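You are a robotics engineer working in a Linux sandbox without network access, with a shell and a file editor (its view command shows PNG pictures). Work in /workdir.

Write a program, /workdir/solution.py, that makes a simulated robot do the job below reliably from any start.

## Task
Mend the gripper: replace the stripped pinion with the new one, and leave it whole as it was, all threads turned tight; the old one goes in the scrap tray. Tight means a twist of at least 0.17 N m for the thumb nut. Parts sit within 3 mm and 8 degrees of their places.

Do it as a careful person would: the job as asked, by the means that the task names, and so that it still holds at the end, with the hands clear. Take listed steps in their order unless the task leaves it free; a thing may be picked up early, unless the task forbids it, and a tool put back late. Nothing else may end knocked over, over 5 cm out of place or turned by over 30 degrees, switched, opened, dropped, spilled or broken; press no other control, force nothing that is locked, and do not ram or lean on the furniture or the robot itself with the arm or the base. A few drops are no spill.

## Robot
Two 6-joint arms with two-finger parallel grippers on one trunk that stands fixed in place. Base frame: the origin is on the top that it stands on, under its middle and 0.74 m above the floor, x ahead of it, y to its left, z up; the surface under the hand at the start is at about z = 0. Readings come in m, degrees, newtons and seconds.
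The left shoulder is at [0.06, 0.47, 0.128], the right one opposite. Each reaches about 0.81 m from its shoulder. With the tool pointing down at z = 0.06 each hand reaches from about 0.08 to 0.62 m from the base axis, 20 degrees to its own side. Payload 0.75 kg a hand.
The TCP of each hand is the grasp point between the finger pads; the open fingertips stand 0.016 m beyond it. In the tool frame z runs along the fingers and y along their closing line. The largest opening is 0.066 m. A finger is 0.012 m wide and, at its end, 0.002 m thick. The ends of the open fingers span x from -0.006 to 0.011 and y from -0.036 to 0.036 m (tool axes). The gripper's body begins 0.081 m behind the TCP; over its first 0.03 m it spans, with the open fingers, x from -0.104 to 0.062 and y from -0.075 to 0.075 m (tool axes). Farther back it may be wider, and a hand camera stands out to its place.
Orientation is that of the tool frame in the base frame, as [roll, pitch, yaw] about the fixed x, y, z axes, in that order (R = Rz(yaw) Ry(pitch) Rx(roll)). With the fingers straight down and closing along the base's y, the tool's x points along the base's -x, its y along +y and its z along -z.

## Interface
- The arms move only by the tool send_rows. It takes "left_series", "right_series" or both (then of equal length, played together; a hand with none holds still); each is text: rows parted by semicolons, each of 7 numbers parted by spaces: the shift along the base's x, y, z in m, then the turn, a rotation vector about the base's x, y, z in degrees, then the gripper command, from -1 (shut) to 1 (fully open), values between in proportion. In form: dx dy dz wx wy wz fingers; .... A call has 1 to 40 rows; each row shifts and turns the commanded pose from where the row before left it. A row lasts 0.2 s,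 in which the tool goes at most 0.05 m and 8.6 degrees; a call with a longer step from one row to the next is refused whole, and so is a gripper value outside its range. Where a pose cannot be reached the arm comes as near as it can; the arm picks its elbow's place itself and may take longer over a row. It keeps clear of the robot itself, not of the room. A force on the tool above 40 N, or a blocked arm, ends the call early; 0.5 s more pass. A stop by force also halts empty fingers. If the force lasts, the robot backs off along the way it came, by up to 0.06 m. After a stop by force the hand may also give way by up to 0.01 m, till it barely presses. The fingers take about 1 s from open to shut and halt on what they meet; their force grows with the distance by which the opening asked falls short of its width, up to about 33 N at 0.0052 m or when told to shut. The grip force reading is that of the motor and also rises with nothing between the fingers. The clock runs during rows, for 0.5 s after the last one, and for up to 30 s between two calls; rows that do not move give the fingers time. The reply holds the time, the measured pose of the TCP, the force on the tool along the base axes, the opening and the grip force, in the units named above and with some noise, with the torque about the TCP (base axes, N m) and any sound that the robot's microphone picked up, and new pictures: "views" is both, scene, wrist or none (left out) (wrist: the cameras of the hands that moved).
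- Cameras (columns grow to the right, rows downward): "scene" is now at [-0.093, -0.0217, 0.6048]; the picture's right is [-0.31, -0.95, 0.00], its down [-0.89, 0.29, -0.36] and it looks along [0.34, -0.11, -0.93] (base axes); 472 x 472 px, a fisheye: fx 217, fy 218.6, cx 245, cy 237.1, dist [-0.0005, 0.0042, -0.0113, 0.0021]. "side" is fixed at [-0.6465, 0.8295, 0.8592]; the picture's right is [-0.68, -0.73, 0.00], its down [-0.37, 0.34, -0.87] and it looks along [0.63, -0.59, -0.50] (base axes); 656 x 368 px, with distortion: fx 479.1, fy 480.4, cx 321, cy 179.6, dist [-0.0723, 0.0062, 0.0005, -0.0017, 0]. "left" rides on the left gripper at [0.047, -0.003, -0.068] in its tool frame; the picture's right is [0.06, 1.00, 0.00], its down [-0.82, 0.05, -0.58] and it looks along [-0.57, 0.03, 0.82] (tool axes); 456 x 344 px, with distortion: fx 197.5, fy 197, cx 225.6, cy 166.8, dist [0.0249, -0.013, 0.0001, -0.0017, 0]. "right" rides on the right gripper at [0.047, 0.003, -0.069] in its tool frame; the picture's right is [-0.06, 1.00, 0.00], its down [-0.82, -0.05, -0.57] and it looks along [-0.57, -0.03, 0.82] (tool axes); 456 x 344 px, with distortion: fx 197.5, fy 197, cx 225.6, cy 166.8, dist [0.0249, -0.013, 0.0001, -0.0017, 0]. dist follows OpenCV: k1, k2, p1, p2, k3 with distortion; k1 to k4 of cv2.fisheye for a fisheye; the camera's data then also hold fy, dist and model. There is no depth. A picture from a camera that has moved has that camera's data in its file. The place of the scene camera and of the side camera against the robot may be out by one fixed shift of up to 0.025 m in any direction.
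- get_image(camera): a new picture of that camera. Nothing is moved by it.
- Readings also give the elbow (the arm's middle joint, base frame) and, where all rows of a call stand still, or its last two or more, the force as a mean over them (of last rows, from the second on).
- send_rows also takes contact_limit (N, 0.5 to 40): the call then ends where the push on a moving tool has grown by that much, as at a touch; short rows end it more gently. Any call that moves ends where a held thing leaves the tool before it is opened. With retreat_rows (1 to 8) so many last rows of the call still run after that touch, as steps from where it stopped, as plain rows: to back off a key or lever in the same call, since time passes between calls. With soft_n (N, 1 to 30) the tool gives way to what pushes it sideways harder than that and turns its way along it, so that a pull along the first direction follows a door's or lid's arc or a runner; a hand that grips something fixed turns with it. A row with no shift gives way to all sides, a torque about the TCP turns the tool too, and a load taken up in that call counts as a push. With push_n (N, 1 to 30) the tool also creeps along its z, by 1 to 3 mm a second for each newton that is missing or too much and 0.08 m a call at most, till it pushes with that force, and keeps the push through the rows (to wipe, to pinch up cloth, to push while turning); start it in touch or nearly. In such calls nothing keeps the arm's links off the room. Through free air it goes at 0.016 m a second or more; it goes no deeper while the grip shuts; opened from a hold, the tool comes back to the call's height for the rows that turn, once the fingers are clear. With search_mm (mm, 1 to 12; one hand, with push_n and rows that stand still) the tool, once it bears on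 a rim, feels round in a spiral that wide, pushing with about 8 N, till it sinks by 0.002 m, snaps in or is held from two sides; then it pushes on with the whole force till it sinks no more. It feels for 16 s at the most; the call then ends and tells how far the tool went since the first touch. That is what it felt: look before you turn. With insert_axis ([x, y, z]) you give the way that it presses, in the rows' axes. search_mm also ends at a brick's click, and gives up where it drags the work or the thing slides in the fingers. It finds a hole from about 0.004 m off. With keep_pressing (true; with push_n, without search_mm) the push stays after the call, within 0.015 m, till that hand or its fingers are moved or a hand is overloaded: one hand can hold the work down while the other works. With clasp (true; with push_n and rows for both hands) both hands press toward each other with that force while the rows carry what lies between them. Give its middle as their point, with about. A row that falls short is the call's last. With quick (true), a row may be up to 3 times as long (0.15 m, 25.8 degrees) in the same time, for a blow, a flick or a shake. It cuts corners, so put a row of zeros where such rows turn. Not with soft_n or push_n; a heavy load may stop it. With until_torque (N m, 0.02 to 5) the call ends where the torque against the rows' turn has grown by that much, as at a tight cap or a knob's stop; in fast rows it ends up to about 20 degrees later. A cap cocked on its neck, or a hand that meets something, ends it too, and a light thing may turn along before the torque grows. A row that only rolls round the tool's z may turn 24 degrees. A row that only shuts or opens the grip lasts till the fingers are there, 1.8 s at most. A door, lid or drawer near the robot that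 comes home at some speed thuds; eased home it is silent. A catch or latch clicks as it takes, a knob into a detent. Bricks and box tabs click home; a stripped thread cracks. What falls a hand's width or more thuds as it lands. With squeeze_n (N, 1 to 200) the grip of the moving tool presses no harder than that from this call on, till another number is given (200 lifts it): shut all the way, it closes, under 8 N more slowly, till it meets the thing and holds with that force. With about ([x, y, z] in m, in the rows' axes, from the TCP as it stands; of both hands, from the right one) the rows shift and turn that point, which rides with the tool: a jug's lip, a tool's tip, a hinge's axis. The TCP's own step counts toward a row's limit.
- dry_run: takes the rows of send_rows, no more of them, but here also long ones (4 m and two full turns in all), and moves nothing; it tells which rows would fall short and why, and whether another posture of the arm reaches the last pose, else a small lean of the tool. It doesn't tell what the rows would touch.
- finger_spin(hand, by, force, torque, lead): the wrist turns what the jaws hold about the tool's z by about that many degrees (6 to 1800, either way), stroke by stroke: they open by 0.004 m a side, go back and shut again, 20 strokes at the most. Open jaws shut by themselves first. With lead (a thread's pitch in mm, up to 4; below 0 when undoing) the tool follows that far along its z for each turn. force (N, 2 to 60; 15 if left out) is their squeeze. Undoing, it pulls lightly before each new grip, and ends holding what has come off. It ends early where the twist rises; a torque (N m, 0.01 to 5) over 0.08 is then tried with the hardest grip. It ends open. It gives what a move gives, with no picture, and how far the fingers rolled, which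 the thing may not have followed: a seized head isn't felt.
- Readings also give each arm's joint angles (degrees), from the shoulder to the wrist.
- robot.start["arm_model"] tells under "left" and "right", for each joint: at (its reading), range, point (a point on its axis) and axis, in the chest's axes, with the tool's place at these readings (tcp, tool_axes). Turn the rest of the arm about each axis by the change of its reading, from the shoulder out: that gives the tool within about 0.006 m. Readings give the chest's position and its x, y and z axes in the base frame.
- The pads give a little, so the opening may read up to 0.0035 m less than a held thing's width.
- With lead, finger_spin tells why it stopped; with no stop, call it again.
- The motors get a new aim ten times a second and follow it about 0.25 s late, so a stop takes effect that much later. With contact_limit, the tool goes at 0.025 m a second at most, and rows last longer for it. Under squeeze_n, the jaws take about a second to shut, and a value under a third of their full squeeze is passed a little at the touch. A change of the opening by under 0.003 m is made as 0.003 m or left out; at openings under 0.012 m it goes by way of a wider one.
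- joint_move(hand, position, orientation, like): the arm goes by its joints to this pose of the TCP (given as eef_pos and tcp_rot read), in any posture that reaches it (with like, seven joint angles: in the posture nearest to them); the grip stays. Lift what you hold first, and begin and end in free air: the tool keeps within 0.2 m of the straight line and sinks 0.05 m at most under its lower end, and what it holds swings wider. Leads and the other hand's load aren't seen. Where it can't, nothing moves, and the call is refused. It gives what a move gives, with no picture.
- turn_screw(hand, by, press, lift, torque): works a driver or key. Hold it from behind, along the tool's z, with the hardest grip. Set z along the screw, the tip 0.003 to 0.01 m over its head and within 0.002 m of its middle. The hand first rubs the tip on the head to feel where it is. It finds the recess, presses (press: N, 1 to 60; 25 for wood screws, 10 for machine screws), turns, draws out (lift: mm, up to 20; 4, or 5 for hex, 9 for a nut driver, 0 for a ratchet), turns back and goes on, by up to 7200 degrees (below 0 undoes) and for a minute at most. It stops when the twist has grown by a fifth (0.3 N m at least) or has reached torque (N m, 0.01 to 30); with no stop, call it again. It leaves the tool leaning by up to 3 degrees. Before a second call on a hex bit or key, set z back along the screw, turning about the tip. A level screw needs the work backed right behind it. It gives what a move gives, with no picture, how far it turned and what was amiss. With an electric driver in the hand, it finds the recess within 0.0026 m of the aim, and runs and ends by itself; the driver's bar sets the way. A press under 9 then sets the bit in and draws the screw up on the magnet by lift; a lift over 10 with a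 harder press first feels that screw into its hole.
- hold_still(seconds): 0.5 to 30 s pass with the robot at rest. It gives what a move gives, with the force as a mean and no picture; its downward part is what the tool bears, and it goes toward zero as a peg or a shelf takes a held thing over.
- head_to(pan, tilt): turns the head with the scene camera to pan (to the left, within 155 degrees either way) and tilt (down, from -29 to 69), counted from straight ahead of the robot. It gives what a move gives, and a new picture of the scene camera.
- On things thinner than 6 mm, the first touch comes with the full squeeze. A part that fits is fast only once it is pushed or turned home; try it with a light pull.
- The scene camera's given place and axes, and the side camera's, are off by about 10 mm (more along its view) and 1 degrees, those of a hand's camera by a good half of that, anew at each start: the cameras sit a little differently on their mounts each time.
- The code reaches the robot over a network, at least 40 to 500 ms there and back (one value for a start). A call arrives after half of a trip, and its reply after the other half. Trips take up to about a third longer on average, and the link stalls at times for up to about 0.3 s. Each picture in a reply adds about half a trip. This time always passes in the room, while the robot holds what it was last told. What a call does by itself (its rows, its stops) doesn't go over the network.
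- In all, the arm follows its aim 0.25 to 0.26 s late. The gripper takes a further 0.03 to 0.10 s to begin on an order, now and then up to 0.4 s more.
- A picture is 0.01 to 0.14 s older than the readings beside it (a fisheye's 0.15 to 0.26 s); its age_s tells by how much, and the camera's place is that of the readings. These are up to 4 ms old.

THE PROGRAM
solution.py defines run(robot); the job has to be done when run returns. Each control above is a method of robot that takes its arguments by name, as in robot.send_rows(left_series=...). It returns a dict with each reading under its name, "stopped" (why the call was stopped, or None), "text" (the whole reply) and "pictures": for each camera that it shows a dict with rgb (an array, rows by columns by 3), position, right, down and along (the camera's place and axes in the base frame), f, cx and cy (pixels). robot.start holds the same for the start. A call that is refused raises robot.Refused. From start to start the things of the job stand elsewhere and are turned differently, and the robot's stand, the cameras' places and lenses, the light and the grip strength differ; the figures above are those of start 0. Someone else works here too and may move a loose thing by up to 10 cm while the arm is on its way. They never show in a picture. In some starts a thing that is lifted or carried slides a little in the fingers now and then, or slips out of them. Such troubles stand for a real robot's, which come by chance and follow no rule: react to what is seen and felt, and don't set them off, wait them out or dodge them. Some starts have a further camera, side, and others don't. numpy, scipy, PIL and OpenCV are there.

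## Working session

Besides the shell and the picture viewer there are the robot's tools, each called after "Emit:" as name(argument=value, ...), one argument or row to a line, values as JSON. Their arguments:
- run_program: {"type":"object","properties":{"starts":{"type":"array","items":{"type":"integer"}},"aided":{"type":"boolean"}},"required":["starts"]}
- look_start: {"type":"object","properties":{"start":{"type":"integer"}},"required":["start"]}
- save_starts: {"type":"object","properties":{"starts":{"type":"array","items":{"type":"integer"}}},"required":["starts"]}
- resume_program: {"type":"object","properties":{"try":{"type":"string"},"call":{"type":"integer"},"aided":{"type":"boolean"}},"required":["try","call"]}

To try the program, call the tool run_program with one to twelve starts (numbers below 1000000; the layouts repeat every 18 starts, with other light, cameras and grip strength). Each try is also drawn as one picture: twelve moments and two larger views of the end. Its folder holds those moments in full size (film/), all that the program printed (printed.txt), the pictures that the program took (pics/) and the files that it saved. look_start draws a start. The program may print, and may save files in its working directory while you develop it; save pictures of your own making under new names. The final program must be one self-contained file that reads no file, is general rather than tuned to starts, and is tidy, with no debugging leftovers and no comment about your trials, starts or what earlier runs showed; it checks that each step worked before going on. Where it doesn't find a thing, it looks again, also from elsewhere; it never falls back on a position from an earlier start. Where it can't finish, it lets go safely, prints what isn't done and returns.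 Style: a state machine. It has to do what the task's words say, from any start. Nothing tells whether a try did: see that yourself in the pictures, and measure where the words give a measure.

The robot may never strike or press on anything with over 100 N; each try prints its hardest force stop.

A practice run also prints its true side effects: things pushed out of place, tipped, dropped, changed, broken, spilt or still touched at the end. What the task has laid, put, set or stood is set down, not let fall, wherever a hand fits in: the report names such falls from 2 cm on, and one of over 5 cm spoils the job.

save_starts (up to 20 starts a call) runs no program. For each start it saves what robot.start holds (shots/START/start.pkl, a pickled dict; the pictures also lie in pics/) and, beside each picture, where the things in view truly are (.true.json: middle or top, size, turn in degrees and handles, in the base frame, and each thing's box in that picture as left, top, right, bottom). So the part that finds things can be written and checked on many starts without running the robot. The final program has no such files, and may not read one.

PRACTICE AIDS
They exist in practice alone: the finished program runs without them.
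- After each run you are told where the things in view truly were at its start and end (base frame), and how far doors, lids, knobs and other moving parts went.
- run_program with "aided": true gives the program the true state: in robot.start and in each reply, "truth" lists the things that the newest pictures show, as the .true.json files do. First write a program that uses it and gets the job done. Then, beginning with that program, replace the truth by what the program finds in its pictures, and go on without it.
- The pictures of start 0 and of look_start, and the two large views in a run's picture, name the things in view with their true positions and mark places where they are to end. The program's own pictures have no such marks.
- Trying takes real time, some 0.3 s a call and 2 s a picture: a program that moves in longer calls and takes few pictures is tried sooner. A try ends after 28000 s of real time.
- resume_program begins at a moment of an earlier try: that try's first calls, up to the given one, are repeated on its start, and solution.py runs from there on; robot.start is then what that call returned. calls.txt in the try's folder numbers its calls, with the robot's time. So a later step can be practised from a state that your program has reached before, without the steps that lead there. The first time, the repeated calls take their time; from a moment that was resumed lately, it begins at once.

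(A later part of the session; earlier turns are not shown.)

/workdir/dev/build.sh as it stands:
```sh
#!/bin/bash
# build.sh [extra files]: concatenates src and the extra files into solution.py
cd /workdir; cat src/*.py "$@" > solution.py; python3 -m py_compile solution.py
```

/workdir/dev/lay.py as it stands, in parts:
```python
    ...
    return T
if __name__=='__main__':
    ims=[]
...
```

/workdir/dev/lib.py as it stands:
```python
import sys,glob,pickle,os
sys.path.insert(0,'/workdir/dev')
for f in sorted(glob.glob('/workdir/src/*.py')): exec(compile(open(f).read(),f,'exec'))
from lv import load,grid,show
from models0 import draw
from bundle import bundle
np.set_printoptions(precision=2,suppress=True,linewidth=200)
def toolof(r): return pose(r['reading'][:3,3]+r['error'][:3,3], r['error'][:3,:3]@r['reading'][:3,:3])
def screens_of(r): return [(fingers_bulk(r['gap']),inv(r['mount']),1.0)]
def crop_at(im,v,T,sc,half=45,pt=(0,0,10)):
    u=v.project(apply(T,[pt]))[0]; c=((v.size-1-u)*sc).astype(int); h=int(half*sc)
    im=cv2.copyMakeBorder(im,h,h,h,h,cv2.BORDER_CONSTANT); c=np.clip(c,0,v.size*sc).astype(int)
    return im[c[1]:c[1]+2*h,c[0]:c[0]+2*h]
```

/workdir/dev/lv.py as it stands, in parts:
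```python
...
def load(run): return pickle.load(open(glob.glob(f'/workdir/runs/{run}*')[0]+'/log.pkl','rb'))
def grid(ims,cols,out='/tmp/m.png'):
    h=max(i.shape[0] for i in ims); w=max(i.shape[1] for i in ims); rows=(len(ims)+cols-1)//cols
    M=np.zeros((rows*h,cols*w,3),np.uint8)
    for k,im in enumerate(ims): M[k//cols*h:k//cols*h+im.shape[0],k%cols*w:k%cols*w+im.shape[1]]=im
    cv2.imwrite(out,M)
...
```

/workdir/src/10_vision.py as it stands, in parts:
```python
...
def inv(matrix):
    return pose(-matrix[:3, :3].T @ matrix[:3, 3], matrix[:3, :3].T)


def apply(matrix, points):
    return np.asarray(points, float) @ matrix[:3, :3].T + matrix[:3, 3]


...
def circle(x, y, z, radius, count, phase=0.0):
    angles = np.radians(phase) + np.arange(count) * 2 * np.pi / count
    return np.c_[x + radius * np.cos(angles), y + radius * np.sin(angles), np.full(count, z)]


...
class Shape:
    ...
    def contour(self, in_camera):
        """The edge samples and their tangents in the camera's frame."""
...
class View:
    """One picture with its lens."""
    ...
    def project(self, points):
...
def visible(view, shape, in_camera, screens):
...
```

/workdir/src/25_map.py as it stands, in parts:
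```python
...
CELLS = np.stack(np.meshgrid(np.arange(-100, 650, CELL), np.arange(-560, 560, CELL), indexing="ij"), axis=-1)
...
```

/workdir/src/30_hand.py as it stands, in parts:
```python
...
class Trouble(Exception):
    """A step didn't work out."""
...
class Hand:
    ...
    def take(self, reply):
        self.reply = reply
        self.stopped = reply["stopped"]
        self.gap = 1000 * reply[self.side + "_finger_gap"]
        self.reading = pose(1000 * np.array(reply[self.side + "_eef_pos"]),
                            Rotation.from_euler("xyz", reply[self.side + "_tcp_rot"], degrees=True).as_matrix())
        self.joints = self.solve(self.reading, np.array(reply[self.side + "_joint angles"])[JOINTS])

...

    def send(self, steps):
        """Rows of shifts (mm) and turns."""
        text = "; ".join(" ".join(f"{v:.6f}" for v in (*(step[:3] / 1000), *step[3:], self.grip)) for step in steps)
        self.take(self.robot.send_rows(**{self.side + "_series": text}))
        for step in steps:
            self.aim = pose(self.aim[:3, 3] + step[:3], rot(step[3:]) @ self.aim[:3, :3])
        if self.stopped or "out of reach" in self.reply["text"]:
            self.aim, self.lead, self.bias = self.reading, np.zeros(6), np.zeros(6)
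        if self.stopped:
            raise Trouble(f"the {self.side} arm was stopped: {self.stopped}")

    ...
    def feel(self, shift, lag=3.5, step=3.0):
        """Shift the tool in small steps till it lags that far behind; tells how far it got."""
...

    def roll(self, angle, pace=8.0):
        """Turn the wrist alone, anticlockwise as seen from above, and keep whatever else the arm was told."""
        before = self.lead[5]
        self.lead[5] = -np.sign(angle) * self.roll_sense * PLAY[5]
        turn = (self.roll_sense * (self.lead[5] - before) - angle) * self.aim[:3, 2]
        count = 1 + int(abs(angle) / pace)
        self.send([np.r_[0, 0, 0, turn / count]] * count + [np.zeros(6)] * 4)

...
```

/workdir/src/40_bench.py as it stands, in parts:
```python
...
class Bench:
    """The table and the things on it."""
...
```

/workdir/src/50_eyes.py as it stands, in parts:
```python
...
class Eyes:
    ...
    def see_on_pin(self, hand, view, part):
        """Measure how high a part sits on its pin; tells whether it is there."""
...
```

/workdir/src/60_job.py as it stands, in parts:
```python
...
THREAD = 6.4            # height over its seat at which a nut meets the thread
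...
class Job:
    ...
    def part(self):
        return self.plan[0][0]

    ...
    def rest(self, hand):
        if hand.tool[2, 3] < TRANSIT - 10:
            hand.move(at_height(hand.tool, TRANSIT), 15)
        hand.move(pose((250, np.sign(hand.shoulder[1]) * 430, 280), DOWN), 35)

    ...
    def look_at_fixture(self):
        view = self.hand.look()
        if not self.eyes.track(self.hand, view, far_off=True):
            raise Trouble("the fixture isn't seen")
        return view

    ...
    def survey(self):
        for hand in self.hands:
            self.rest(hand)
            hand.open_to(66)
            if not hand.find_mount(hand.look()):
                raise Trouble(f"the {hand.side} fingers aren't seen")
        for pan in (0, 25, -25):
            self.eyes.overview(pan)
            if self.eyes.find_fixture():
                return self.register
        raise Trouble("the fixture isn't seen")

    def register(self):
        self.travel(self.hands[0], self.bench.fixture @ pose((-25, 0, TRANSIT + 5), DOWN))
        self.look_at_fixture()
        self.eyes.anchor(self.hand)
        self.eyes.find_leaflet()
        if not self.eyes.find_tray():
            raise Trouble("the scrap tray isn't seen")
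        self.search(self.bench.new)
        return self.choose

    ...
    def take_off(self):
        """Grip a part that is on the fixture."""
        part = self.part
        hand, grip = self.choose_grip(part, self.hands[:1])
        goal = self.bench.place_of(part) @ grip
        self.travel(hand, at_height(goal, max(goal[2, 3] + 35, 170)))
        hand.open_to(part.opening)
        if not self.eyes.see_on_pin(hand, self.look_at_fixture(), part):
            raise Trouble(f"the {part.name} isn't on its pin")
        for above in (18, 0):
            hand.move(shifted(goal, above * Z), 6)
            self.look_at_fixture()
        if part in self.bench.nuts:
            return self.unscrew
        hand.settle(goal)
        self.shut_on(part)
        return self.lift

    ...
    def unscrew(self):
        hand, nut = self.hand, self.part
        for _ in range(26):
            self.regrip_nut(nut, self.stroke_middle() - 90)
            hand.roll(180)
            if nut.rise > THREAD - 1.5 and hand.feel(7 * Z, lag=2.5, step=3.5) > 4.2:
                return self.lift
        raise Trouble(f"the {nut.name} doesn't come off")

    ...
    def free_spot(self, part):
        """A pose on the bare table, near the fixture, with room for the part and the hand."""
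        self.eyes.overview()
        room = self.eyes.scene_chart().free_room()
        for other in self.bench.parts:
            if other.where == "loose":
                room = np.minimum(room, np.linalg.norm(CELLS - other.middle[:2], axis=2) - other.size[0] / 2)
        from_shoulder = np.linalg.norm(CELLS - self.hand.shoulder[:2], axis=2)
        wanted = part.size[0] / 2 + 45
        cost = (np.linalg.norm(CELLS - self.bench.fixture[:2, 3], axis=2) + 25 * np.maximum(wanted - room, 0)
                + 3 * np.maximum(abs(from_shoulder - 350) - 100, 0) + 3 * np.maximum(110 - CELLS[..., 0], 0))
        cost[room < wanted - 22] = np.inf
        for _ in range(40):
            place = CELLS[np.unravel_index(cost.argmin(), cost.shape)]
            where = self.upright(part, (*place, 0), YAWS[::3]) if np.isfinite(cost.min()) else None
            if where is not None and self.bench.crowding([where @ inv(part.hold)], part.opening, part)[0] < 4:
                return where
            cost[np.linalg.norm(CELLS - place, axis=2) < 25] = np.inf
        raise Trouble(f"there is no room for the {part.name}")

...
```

```bash
cd /workdir && cat > dev/lg.sh <<'E'
#!/bin/bash
# lg.sh RUN [pattern to drop]: condensed log
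grep -v "^    t \|^  look\|truth" /workdir/runs/$1*/log.txt | cut -c1-${2:-170}
E
chmod +x dev/lg.sh; dev/lg.sh 015_start7 | grep -v "track  True" | head -90; echo; dev/lg.sh 015_start13 | grep  "see_on\|spot\|STATE" | cut -c1-110
```

```text
STATE 0 survey far thumb nut loose t 0.0 calls 2
STATE 1 register far thumb nut loose t 11.2 calls 10
    spot new pinion True [((0.82), 340), ((0.2), 55), ((0.14), 64)] 4 at [ 84.57 226.09  -0.38] tilt 1.5 yaw -139.1 0.3s
STATE 2 take_off far thumb nut loose t 45.2 calls 26
    see_on_pin far thumb nut True [((0.83), 144), ((0.83), 143), ((0.83), 143)] 3 rise 0.20 0.0s
STATE 3 unscrew far thumb nut loose t 72.1 calls 41
    see_on_pin far thumb nut True [((0.77), 133), ((0.77), 133), ((0.76), 132)] 3 rise -0.02 0.0s
    see_on_pin far thumb nut True [((0.72), 124), ((0.71), 123), ((0.7), 121)] 3 rise 0.29 0.0s
    see_on_pin far thumb nut True [((0.83), 143), ((0.82), 142), ((0.8), 138)] 3 rise 0.84 0.0s
    see_on_pin far thumb nut True [((0.73), 127), ((0.73), 127), ((0.73), 126)] 3 rise 1.47 0.0s
    see_on_pin far thumb nut True [((0.79), 136), ((0.77), 134), ((0.77), 133)] 3 rise 1.87 0.1s
    see_on_pin far thumb nut True [((0.85), 147), ((0.85), 147), ((0.84), 146)] 3 rise 2.37 0.0s
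    see_on_pin far thumb nut True [((0.81), 140), ((0.8), 139), ((0.8), 139)] 3 rise 3.12 0.1s
    see_on_pin far thumb nut True [((0.76), 131), ((0.75), 130), ((0.75), 129)] 3 rise 3.58 0.0s
    see_on_pin far thumb nut True [((0.8), 138), ((0.8), 138), ((0.79), 137)] 3 rise 4.15 0.0s
    see_on_pin far thumb nut True [((0.83), 144), ((0.82), 142), ((0.82), 141)] 3 rise 4.61 0.0s
    see_on_pin far thumb nut True [((0.79), 136), ((0.79), 136), ((0.79), 136)] 3 rise 5.06 0.0s
    see_on_pin far thumb nut True [((0.82), 141), ((0.8), 138), ((0.8), 138)] 3 rise 5.53 0.0s
    see_on_pin far thumb nut True [((0.81), 140), ((0.81), 140), ((0.8), 139)] 3 rise 6.06 0.0s
    see_on_pin far thumb nut True [((0.87), 151), ((0.87), 151), ((0.87), 151)] 3 rise 6.16 0.0s
    see_on_pin far thumb nut True [((0.83), 144), ((0.83), 144), ((0.82), 141)] 3 rise 6.04 0.0s
    see_on_pin far thumb nut True [((0.84), 145), ((0.84), 145), ((0.83), 144)] 3 rise 6.16 0.1s
    see_on_pin far thumb nut True [((0.82), 142), ((0.82), 141), ((0.81), 140)] 3 rise 5.89 0.1s
    see_on_pin far thumb nut True [((0.83), 145), ((0.83), 145), ((0.83), 144)] 3 rise 6.03 0.0s
    see_on_pin far thumb nut True [((0.84), 145), ((0.84), 145), ((0.83), 143)] 3 rise 6.02 0.0s
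    see_on_pin far thumb nut True [((0.83), 143), ((0.83), 143), ((0.82), 142)] 3 rise 6.11 0.0s
STATE 4 lift far thumb nut loose t 573.0 calls 215
    see_hold far thumb nut True [((0.61), 74), ((0.6), 72)] 2 hold [ 0.74 -0.07 19.77] [  0.35  -0.37 -82.66] 0.0s
STATE 5 park far thumb nut loose t 578.8 calls 219
    see_hold far thumb nut True [((0.72), 87)] 1 hold [ 0.17 -0.12 20.32] [  1.22  -1.09 -82.35] 0.0s
    see_again far thumb nut True [((0.9), 156)] 1 at [ 267.12 -113.13   -0.96] tilt 0.4 yaw 90.1 0.0s
STATE 6 take_off near thumb nut loose t 613.4 calls 237
    see_on_pin near thumb nut True [((0.81), 141), ((0.81), 141), ((0.8), 139)] 3 rise -0.18 0.0s
STATE 7 unscrew near thumb nut loose t 632.6 calls 248
    see_on_pin near thumb nut True [((0.73), 127), ((0.72), 126), ((0.72), 125)] 3 rise -0.25 0.0s
    see_on_pin near thumb nut True [((0.69), 120), ((0.69), 120), ((0.69), 120)] 3 rise 0.11 0.0s
    see_on_pin near thumb nut True [((0.73), 127), ((0.72), 125), ((0.71), 123)] 3 rise 0.61 0.0s
    see_on_pin near thumb nut True [((0.7), 121), ((0.68), 118), ((0.68), 118)] 3 rise 1.16 0.0s
    see_on_pin near thumb nut True [((0.72), 124), ((0.71), 124), ((0.71), 124)] 3 rise 1.65 0.0s
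    see_on_pin near thumb nut True [((0.75), 130), ((0.75), 130), ((0.74), 129)] 3 rise 2.12 0.0s
    see_on_pin near thumb nut True [((0.69), 119), ((0.68), 119), ((0.68), 118)] 3 rise 2.64 0.0s
    see_on_pin near thumb nut True [((0.72), 125), ((0.72), 124), ((0.72), 124)] 3 rise 3.18 0.0s
    see_on_pin near thumb nut True [((0.71), 123), ((0.7), 122), ((0.7), 121)] 3 rise 3.58 0.0s
    see_on_pin near thumb nut True [((0.73), 127), ((0.73), 127), ((0.72), 125)] 3 rise 4.09 0.0s
    see_on_pin near thumb nut True [((0.75), 130), ((0.74), 129), ((0.74), 129)] 3 rise 4.75 0.0s
    see_on_pin near thumb nut True [((0.77), 134), ((0.77), 134), ((0.77), 133)] 3 rise 5.18 0.0s
    see_on_pin near thumb nut True [((0.71), 123), ((0.71), 122), ((0.71), 122)] 3 rise 5.57 0.0s
    see_on_pin near thumb nut True [((0.8), 138), ((0.79), 137), ((0.77), 134)] 3 rise 5.69 0.0s
    see_on_pin near thumb nut True [((0.74), 127), ((0.72), 124), ((0.72), 123)] 3 rise 5.89 0.0s
    see_on_pin near thumb nut True [((0.79), 136), ((0.78), 135), ((0.78), 135)] 3 rise 5.86 0.0s
    see_on_pin near thumb nut True [((0.75), 130), ((0.75), 129), ((0.75), 129)] 3 rise 5.88 0.0s
    see_on_pin near thumb nut True [((0.79), 137), ((0.77), 134), ((0.77), 133)] 3 rise 5.95 0.0s
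    see_on_pin near thumb nut True [((0.77), 134), ((0.77), 133), ((0.76), 131)] 3 rise 6.04 0.0s
    see_on_pin near thumb nut True [((0.83), 143), ((0.82), 141), ((0.82), 141)] 3 rise 5.85 0.0s
    see_on_pin near thumb nut True [((0.84), 146), ((0.83), 144), ((0.83), 144)] 3 rise 5.91 0.0s
    see_on_pin near thumb nut True [((0.74), 128), ((0.74), 128), ((0.74), 128)] 3 rise 5.59 0.0s
STATE 8 lift near thumb nut loose t 1174.5 calls 436
    see_hold near thumb nut True [((0.64), 79)] 1 hold [ 0.38 -0.06 22.51] [ -0.3    0.01 -74.03] 0.0s
STATE 9 park near thumb nut loose t 1180.4 calls 440
    see_hold near thumb nut True [((0.76), 93)] 1 hold [ 0.15 -0.   22.83] [ -0.1   -0.31 -74.06] 0.0s
    see_again near thumb nut True [((0.85), 148)] 1 at [ 261.03 -214.65   -1.36] tilt 0.9 yaw 59.8 0.0s
STATE 10 take_off bridge plate loose t 1217.2 calls 459
    see_on_pin bridge plate True [((0.83), 221), ((0.83), 221), ((0.83), 220)] 3 rise 0.38 0.1s
STATE 11 lift bridge plate loose t 1252.5 calls 476
    see_hold bridge plate True [((0.86), 213)] 1 hold [ 3.13 -0.08 16.15] [ 0.11  0.13 -0.06] 0.0s
STATE 12 park bridge plate loose t 1263.6 calls 483
    see_hold bridge plate True [((0.93), 231)] 1 hold [ 3.06 -0.04 15.95] [0.11 0.39 0.02] 0.0s
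    see_again bridge plate True [((0.93), 259)] 1 at [ 267.02 -326.19   -1.46] tilt 0.5 yaw 0.2 0.0s
STATE 13 take_off bush loose t 1301.0 calls 503
    see_on_pin bush True [((0.72), 106), ((0.71), 105), ((0.71), 105)] 3 rise -0.73 0.0s
STATE 14 lift bush loose t 1334.3 calls 519
    see_hold bush True [((0.75), 79)] 1 hold [ 1.9  -0.12 16.57] [  0.69  -2.01 -41.08] 0.0s
STATE 15 park bush loose t 1345.3 calls 526
    track  False [((0.74), 104), ((0.74), 104)] 2 err [ 0.88  0.36 -1.12] [-0.1  -0.95  1.25] 0.1s
    see_hold bush True [((0.75), 79)] 1 hold [ 1.88 -0.05 16.56] [  0.58  -2.19 -41.5 ] 0.0s
    track  False [((0.73), 76), ((0.73), 76)] 2 err [ 0.88  0.36 -1.12] [-0.1  -0.95  1.25] 0.1s
    see_again bush True [((0.83), 130)] 1 at [  37.62 -102.76    0.05] tilt 2.6 yaw -0.2 0.0s
STATE 16 take_off stripped pinion tray t 1380.5 calls 545
    see_on_pin stripped pinion False [((0.39), 160), ((0.35), 166), ((0.33), 161)] 3 rise 0.00 0.1s
TROUBLE take_off Trouble("the stripped pinion isn't on its pin")

STATE 0 survey far thumb nut loose t 0.0 calls 2
STATE 1 register far thumb nut loose t 15.7 calls 12
    spot new pinion True [((0.82), 337), ((0.17), 84), ((0.15), 66)] 4 at [280.97 202.09  -0.33] tilt 2.1 yaw 
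STATE 2 take_off far thumb nut loose t 45.7 calls 26
    see_on_pin far thumb nut True [((0.82), 141), ((0.81), 140), ((0.81), 140)] 3 rise 0.37 0.0s
STATE 3 unscrew far thumb nut loose t 71.5 calls 40
    see_on_pin far thumb nut True [((0.85), 147), ((0.85), 146), ((0.84), 145)] 3 rise 0.33 0.1s
    see_on_pin far thumb nut True [((0.81), 139), ((0.8), 138), ((0.8), 137)] 3 rise 0.65 0.0s
    see_on_pin far thumb nut True [((0.76), 131), ((0.76), 130), ((0.75), 129)] 3 rise 0.92 0.0s
    see_on_pin far thumb nut True [((0.76), 130), ((0.75), 129), ((0.74), 127)] 3 rise 1.60 0.0s
    see_on_pin far thumb nut True [((0.76), 131), ((0.76), 131), ((0.76), 131)] 3 rise 1.99 0.0s
    see_on_pin far thumb nut True [((0.8), 138), ((0.8), 137), ((0.79), 136)] 3 rise 2.53 0.0s
    see_on_pin far thumb nut True [((0.8), 136), ((0.78), 134), ((0.78), 133)] 3 rise 3.11 0.0s
    see_on_pin far thumb nut True [((0.8), 136), ((0.78), 134), ((0.78), 134)] 3 rise 3.62 0.0s
    see_on_pin far thumb nut True [((0.82), 141), ((0.82), 141), ((0.82), 141)] 3 rise 4.16 0.0s
    see_on_pin far thumb nut True [((0.84), 144), ((0.84), 144), ((0.83), 143)] 3 rise 4.47 0.0s
    see_on_pin far thumb nut True [((0.81), 140), ((0.81), 139), ((0.81), 139)] 3 rise 5.17 0.0s
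    see_on_pin far thumb nut True [((0.78), 135), ((0.77), 134), ((0.77), 134)] 3 rise 5.64 0.0s
    see_on_pin far thumb nut True [((0.76), 130), ((0.73), 126), ((0.72), 124)] 3 rise 6.11 0.0s
    see_on_pin far thumb nut True [((0.82), 141), ((0.82), 141), ((0.81), 140)] 3 rise 6.21 0.0s
    see_on_pin far thumb nut True [((0.79), 136), ((0.78), 135), ((0.78), 134)] 3 rise 6.21 0.1s
    see_on_pin far thumb nut True [((0.79), 136), ((0.78), 135), ((0.78), 135)] 3 rise 6.30 0.0s
    see_on_pin far thumb nut True [((0.76), 131), ((0.76), 131), ((0.76), 130)] 3 rise 6.11 0.1s
    see_on_pin far thumb nut True [((0.8), 136), ((0.8), 136), ((0.78), 134)] 3 rise 6.29 0.0s
    see_on_pin far thumb nut True [((0.78), 135), ((0.77), 133), ((0.77), 132)] 3 rise 6.31 0.0s
    see_on_pin far thumb nut True [((0.79), 136), ((0.78), 135), ((0.78), 134)] 3 rise 6.19 0.0s
    see_on_pin far thumb nut True [((0.78), 135), ((0.78), 135), ((0.77), 133)] 3 rise 6.27 0.0s
    see_on_pin far thumb nut True [((0.81), 139), ((0.81), 139), ((0.81), 138)] 3 rise 6.26 0.0s
    see_on_pin far thumb nut True [((0.78), 135), ((0.77), 133), ((0.77), 132)] 3 rise 6.30 0.0s
    see_on_pin far thumb nut True [((0.79), 136), ((0.78), 135), ((0.78), 134)] 3 rise 6.13 0.0s
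    see_on_pin far thumb nut True [((0.79), 136), ((0.78), 135), ((0.78), 134)] 3 rise 6.17 0.0s
    see_on_pin far thumb nut True [((0.86), 148), ((0.85), 146), ((0.85), 146)] 3 rise 6.30 0.0s
```

```bash
cd /workdir && awk '/rise 6.21/{c++} c>=1' runs/015_start13/log.txt | head -42 | cut -c1-200; sed -n 150,175p runs/015_start13/calls.txt | cut -c1-150
```

```text
    see_on_pin far thumb nut True [((0.82), 141), ((0.82), 141), ((0.81), 140)] 3 rise 6.21 0.0s
    t 391.4 r p [226.5 -25.2 142. ] r [ -0.1   0.3 -88.8] gap 33.9 gf 0.0 F [-2.0, -6.1, -2.4] tw 0.03 q5 159.2 
    t 393.1 r p [226.5 -25.2 142.2] r [ -0.1   0.3 -88.7] gap 22.7 gf 33.1 F [-2.0, -6.4, -0.6] tw 0.00 q5 159.2 
    t 399.3 r p [227.  -24.8 142.5] r [ 2.3 -0.5 91.7] gap 22.7 gf 32.8 F [-3.3, -6.2, -0.6] tw -0.03 q5 -21.9 
    t 401.0 r p [227.3 -24.4 142.7] r [ 3.8 -0.1 91.7] gap 22.7 gf 33.4 F [4.8, 14.6, 1.6] tw -0.02 q5 -22.8 
    t 402.6 r p [227.5 -24.7 142.8] r [ 5.1 -0.3 91.9] gap 22.7 gf 32.5 F [5.8, 13.6, 10.4] tw -0.05 q5 -23.5 
    t 404.1 r p [227.5 -23.5 143. ] r [ 5.4 -0.6 91.9] gap 33.9 gf 0.1 F [3.5, 9.4, 2.8] tw -0.04 q5 -23.6 
    t 410.3 r p [227.9 -25.5 146.3] r [  0.6   3.6 -88.8] gap 33.9 gf 0.1 F [-3.9, -12.2, -3.7] tw 0.06 q5 157.9 
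  look 22 right t 410.3
    truth [('new pinio', [274, 192, 10], -156.0, 0), ('bridge pl', [190, -20, 110], -90.0, 0), ('thumb nut', [154, -20, 124], -90.0, 0), ('thumb nut', [226, -20, 130], -89.0, 0)]
    track  True [((0.68), 817)] 1 err [-0.98 -1.58 -2.51] [ 0.16 -2.02  2.16] 0.1s
    see_on_pin far thumb nut True [((0.79), 136), ((0.78), 135), ((0.78), 134)] 3 rise 6.21 0.1s
    t 413.6 r p [226.3 -25.  142.2] r [ -0.3  -0.3 -88.7] gap 33.9 gf 0.1 F [-4.9, -10.2, -4.7] tw -0.02 q5 159.3 
    t 415.4 r p [226.6 -24.9 142.2] r [ -0.3  -0.3 -88.7] gap 22.7 gf 32.9 F [-0.3, 0.0, 1.3] tw -0.00 q5 159.3 
    t 421.6 r p [226.5 -24.9 142.6] r [ 1.9 -0.5 91.4] gap 22.7 gf 32.5 F [-2.3, -3.8, 0.7] tw -0.03 q5 -21.6 
    t 423.4 r p [227.5 -24.5 142.6] r [ 3.6 -0.3 91.4] gap 22.7 gf 32.9 F [7.7, 18.5, 3.9] tw 0.02 q5 -22.3 
    t 425.0 r p [227.7 -25.  142.7] r [ 5.2 -0.7 91.4] gap 22.7 gf 33.5 F [5.7, 14.2, 10.1] tw -0.00 q5 -23.2 
    t 426.6 r p [227.5 -24.2 142.8] r [ 5.5 -0.9 91.5] gap 33.9 gf 0.0 F [1.4, 6.3, 0.8] tw 0.00 q5 -23.3 
    t 432.8 r p [228.1 -25.3 147.4] r [  1.    3.9 -88.4] gap 33.9 gf 0.1 F [-2.6, -6.7, -1.2] tw 0.01 q5 157.5 
  look 23 right t 432.8
    truth [('new pinio', [274, 192, 10], -156.0, 0), ('bridge pl', [190, -20, 110], -90.0, 0), ('thumb nut', [154, -20, 124], -90.0, 0), ('thumb nut', [226, -20, 130], 91.0, 0)]
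    track  True [((0.7), 839)] 1 err [-0.92 -1.47 -2.29] [ 0.2  -2.07  2.15] 0.1s
    see_on_pin far thumb nut True [((0.79), 136), ((0.78), 135), ((0.78), 135)] 3 rise 6.30 0.0s
    t 436.1 r p [226.8 -24.6 142.7] r [  0.3   0.1 -88.2] gap 33.9 gf 0.1 F [-3.4, -7.4, -2.8] tw -0.05 q5 158.9 
    t 437.9 r p [226.9 -24.5 142.8] r [  0.4   0.2 -88.2] gap 22.7 gf 33.1 F [2.8, 7.9, 4.8] tw -0.00 q5 158.9 
    t 444.0 r p [226.9 -25.1 143.2] r [ 2.1 -0.6 91.5] gap 22.7 gf 32.3 F [-2.1, -2.9, 0.5] tw -0.01 q5 -21.7 
    t 445.8 r p [227.6 -25.  143.7] r [ 3.9 -0.  91.2] gap 22.7 gf 33.1 F [2.0, 5.5, -1.1] tw 0.01 q5 -22.3 
    t 447.3 r p [227.9 -25.3 143.7] r [ 5.4  0.2 90.7] gap 22.7 gf 32.9 F [6.0, 14.6, 8.5] tw 0.00 q5 -22.8 
    t 448.9 r p [227.9 -24.4 143.9] r [ 5.7  0.1 90.8] gap 33.9 gf 0.1 F [1.1, 5.6, 1.0] tw -0.00 q5 -22.9 
    t 455.1 r p [229.2 -26.8 144.5] r [  0.2   3.9 -88.7] gap 33.9 gf 0.0 F [-1.4, -4.6, -3.8] tw 0.04 q5 157.3 
  look 24 right t 455.1
    truth [('new pinio', [274, 192, 10], -156.0, 0), ('bridge pl', [190, -20, 110], -90.0, 0), ('thumb nut', [154, -20, 124], -90.0, 0), ('thumb nut', [226, -20, 130], -90.0, 0)]
    track  True [((0.67), 796)] 1 err [-1.18 -1.51 -2.28] [ 0.19 -1.97  2.15] 0.1s
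    see_on_pin far thumb nut True [((0.76), 131), ((0.76), 131), ((0.76), 130)] 3 rise 6.11 0.1s
    t 458.4 r p [226.6 -25.5 143. ] r [ -0.2   0.2 -88.7] gap 33.9 gf 0.0 F [-3.3, -5.7, -2.3] tw -0.02 q5 159.2 
    t 460.2 r p [226.5 -25.8 143.4] r [ -0.4   0.1 -88.7] gap 22.7 gf 33.1 F [-3.8, -11.7, -0.9] tw -0.01 q5 159.2 
    t 466.4 r p [226.3 -24.3 143.5] r [ 2.2 -0.7 91.1] gap 22.7 gf 32.9 F [-0.5, 1.9, 1.5] tw -0.00 q5 -21.3 
    t 468.2 r p [227.  -24.1 143.9] r [ 3.5 -0.6 90.7] gap 22.7 gf 32.8 F [7.2, 18.0, 3.1] tw -0.01 q5 -21.6 
    t 469.7 r p [227.2 -24.4 143.9] r [ 4.7 -0.8 90.3] gap 22.7 gf 33.2 F [6.4, 14.9, 10.8] tw -0.02 q5 -21.7 
    t 471.3 r p [227.5 -23.1 143.6] r [ 5.  -1.2 90.3] gap 33.9 gf 0.1 F [2.3, 8.4, 3.5] tw -0.02 q5 -21.8 
    t 477.5 r p [226.6 -24.9 146.7] r [  1.1   3.5 -88.1] gap 33.9 gf 0.0 F [-6.6, -15.2, -6.2] tw 0.07 q5 157.3 
  look 25 right t 477.5
150 388.3 s get_image
151 391.4 s send_rows
152 393.1 s send_rows
153 399.3 s send_rows
154 401.0 s send_rows
155 402.6 s send_rows
156 404.1 s send_rows
157 410.3 s send_rows
158 410.6 s get_image
159 413.6 s send_rows
160 415.4 s send_rows
161 421.6 s send_rows
162 423.4 s send_rows
163 425.0 s send_rows
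164 426.6 s send_rows
165 432.8 s send_rows
166 433.0 s get_image
167 436.1 s send_rows
168 437.9 s send_rows
169 444.0 s send_rows
170 445.8 s send_rows
171 447.3 s send_rows
172 448.9 s send_rows
173 455.1 s send_rows
174 455.3 s get_image
175 458.4 s send_rows
```

```bash
cd /workdir && export OPENBLAS_NUM_THREADS=1 && cat > dev/ov.py <<'E'
"""ov.py RUN cols scale half idx...: crops round the fingertips with the logged fits drawn (half=0: whole picture)"""
exec(open('/workdir/dev/lib.py').read())
def bench_of(rec):
    B=Bench(); b=rec['bench']; B.fixture,B.leaflet,B.tray.pose=b['fixture'],b['leaflet'],b['tray']
    for p,(w,P,r,h) in zip(B.parts,b['parts']): p.where,p.pose,p.rise,p.hold=w,P,r,h
    return B
class FakeHand(Hand):
    def __init__(s,rec): s.reading,s.error,s.mount,s.gap,s.side=rec['reading'],rec['error'].copy(),rec['mount'],rec['gap'],rec['side']
def picture(rec,sc,half,extra=(),gamma=.6,logged=True):
    v=View(rec['picture']); im=(255*(v.rgb[...,::-1]/255.)**gamma).astype(np.uint8)
    im=cv2.resize(im,None,fx=sc,fy=sc,interpolation=cv2.INTER_CUBIC if sc>1 else cv2.INTER_AREA); items=list(extra)
    if rec['side']!='scene':
        B=bench_of(rec); names={p.name:p.shape for p in [*B.parts,B.tray]}
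        if logged: items+=[(B.bare_fixture if n=='fixture' else names[n],T,(0,255,0) if ok else (0,0,255)) for f,n,ok,T in rec['fits'] if n!='fixture' or logged>1]
    for shape,T,col in items:
        keep=visible(v,shape,T,screens_of(rec) if rec['side']!='scene' else [])
        for p in v.project(shape.contour(T)[0][keep]): cv2.circle(im,tuple(((p+.5)*sc).astype(int)),0 if sc<3 else 1,col,-1)
    if half:
        c=((v.project(apply(inv(rec['mount']),[(0,0,18)]))[0])*sc).astype(int); h=int(half*sc)
        im=cv2.copyMakeBorder(im,h,h,h,h,0)[c[1]:c[1]+2*h,c[0]:c[0]+2*h]
    if rec['side']!='scene': im=im[::-1,::-1].copy()
    cv2.putText(im,str(rec['n'])+' '+rec.get('tag',''),(4,14),0,0.5,(0,255,255),1); return im
if __name__=='__main__':
    L=load(sys.argv[1]); idx=[]
    for a in sys.argv[5:]: idx+=list(range(len(L)))[slice(*[int(x) if x else None for x in a.split(':')])] if ':' in a else [int(a)]
    grid([picture(L[i],float(sys.argv[3]),int(sys.argv[4])) for i in idx],int(sys.argv[2]))
E
grep -n "look\|STATE" runs/015_start7/log.txt | tail -32 | cut -c1-60 | tr '\n' ';'; python3 dev/ov.py 015_start7 3 3 75 29 58 65 71 74 75
```

```text
551:  look 53 right t 1078.8;562:  look 54 right t 1102.0;575:  look 55 right t 1129.7;589:  look 56 right t 1159.9;598:STATE 8 lift near thumb nut loose t 1174.5 calls 436;602:  look 57 right t 1180.4;606:STATE 9 park near thumb nut loose t 1180.4 calls 440;608:  look 58 scene;614:  look 59 right t 1197.0;627:  look 60 right t 1217.2;630:STATE 10 take_off bridge plate loose t 1217.2 calls 459;638:  look 61 right t 1233.2;643:  look 62 right t 1236.2;647:  look 63 right t 1239.1;655:STATE 11 lift bridge plate loose t 1252.5 calls 476;662:  look 64 right t 1263.6;666:STATE 12 park bridge plate loose t 1263.6 calls 483;668:  look 65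 scene;674:  look 66 right t 1279.5;688:  look 67 right t 1301.0;691:STATE 13 take_off bush loose t 1301.0 calls 503;699:  look 68 right t 1317.4;704:  look 69 right t 1321.0;708:  look 70 right t 1323.6;715:STATE 14 lift bush loose t 1334.3 calls 519;722:  look 71 right t 1345.3;726:STATE 15 park bush loose t 1345.3 calls 526;728:  look 72 scene;733:  look 73 right t 1358.9;748:  look 74 right t 1380.5;752:STATE 16 take_off stripped pinion tray t 1380.5 calls 54;759:  look 75 right t 1393.8;Traceback (most recent call last):
  File "/workdir/dev/ov.py", line 26, in <module>
    grid([picture(L[i],float(sys.argv[3]),int(sys.argv[4])) for i in idx],int(sys.argv[2]))
          ~~~~~~~^^^^^^^^^^^^^^^^^^^^^^^^^^^^^^^^^^^^^^^^^^
  File "/workdir/dev/ov.py", line 19, in picture
    c=((v.project(apply(inv(rec['mount']),[(0,0,18)]))[0])*sc).astype(int); h=int(half*sc)
                            ~~~^^^^^^^^^
KeyError: 'mount'
```

View /tmp/m.png

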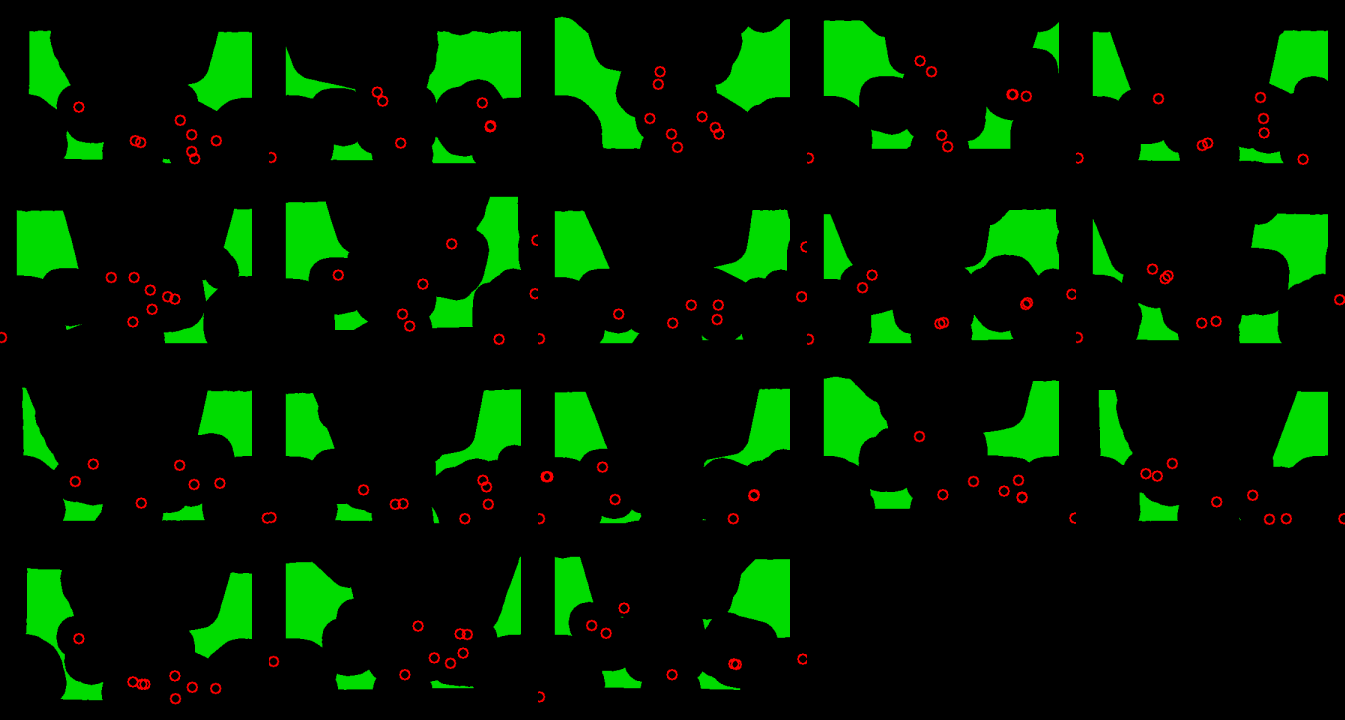

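```bash
cd /workdir && export OPENBLAS_NUM_THREADS=1 && sed -i "s/    if half:/    if half and rec['side']!='scene':/" dev/ov.py && python3 dev/ov.py 015_start7 3 3 70 56 57 64 71 74 75
```

```text
(no output)
```

View /tmp/m.png

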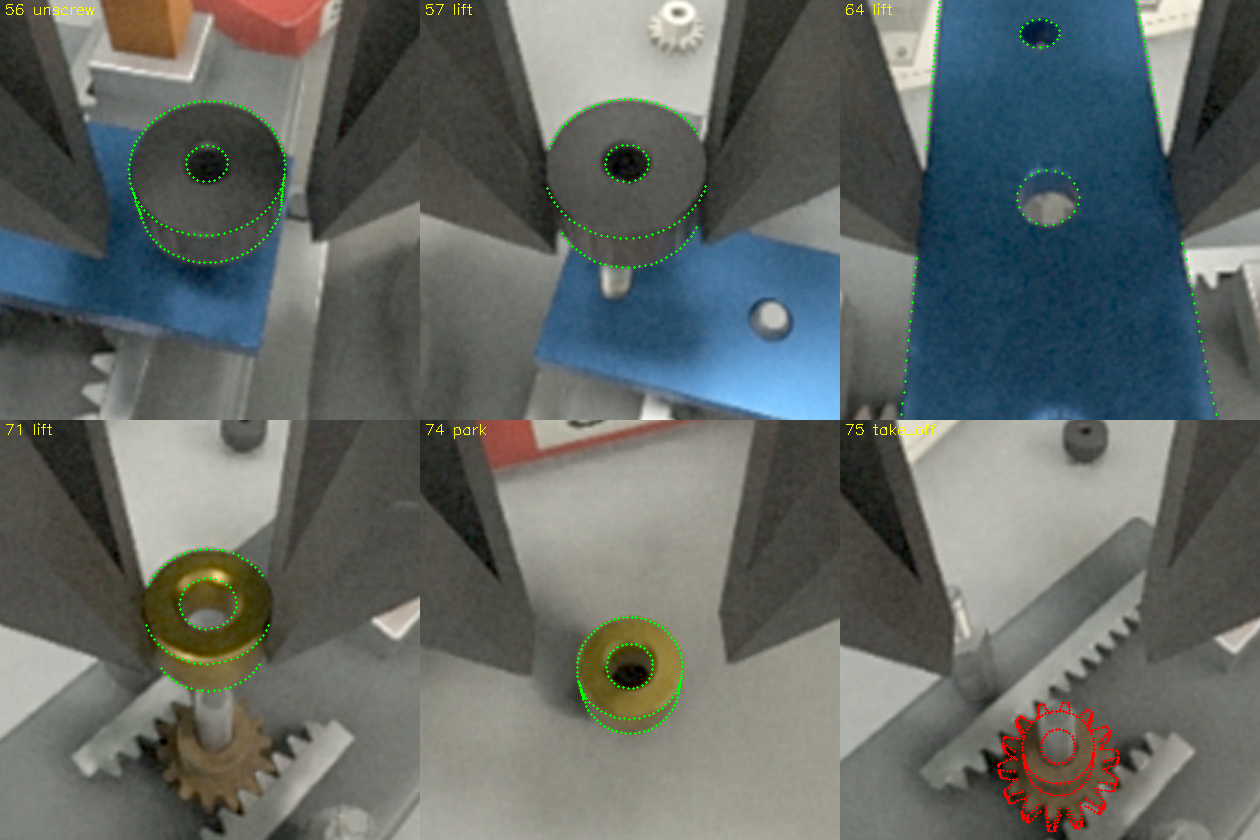

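```bash
cd /workdir && export OPENBLAS_NUM_THREADS=1 && python3 - <<'E'
def sub(f,a,b,n=1):
    s=open(f).read(); assert a in s,(f,a); open(f,'w').write(s.replace(a,b) if n==0 else s.replace(a,b,n))
H='/workdir/src/30_hand.py'; J='/workdir/src/60_job.py'
sub(H,'''    def send(self, steps):''','''    def sync(self):
        """In free air: set the arm's aim to where the arm is, so that it is known exactly."""
        reply, self.aim, self.lead, self.bias = self.reply, self.reading, np.zeros(6), np.zeros(6)
        self.take(self.robot.joint_move(hand=self.side, position=reply[self.side + "_eef_pos"],
                                        orientation=reply[self.side + "_tcp_rot"],
                                        like=reply[self.side + "_joint angles"]))

    def send(self, steps):''')
sub(H,"def roll(self, angle, pace=8.0):","def roll(self, angle, pace=15.0):")
sub(J,'''        for hand in self.hands:
            self.rest(hand)
''','''        for hand in self.hands:
            hand.sync()
            self.rest(hand)
''')
sub(J,'''        if not self.eyes.see_on_pin(hand, self.look_at_fixture(), part):
            raise Trouble(f"the {part.name} isn't on its pin")
        for above in (18, 0):''','''        self.look_at_fixture()
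        for above in (18, 0):''')
sub(J,"if nut.rise > THREAD - 1.5 and hand.feel(7 * Z, lag=2.5, step=3.5) > 4.2:","if nut.rise > THREAD - 1.0 and hand.feel(10 * Z, lag=5.0, step=3.4) > 5.5:")
sub(J,"3 * np.maximum(110 - CELLS[..., 0], 0))","6 * np.maximum(110 - CELLS[..., 0], 0))")
E
dev/build.sh dev/log.py
```

```text
(no output)
```

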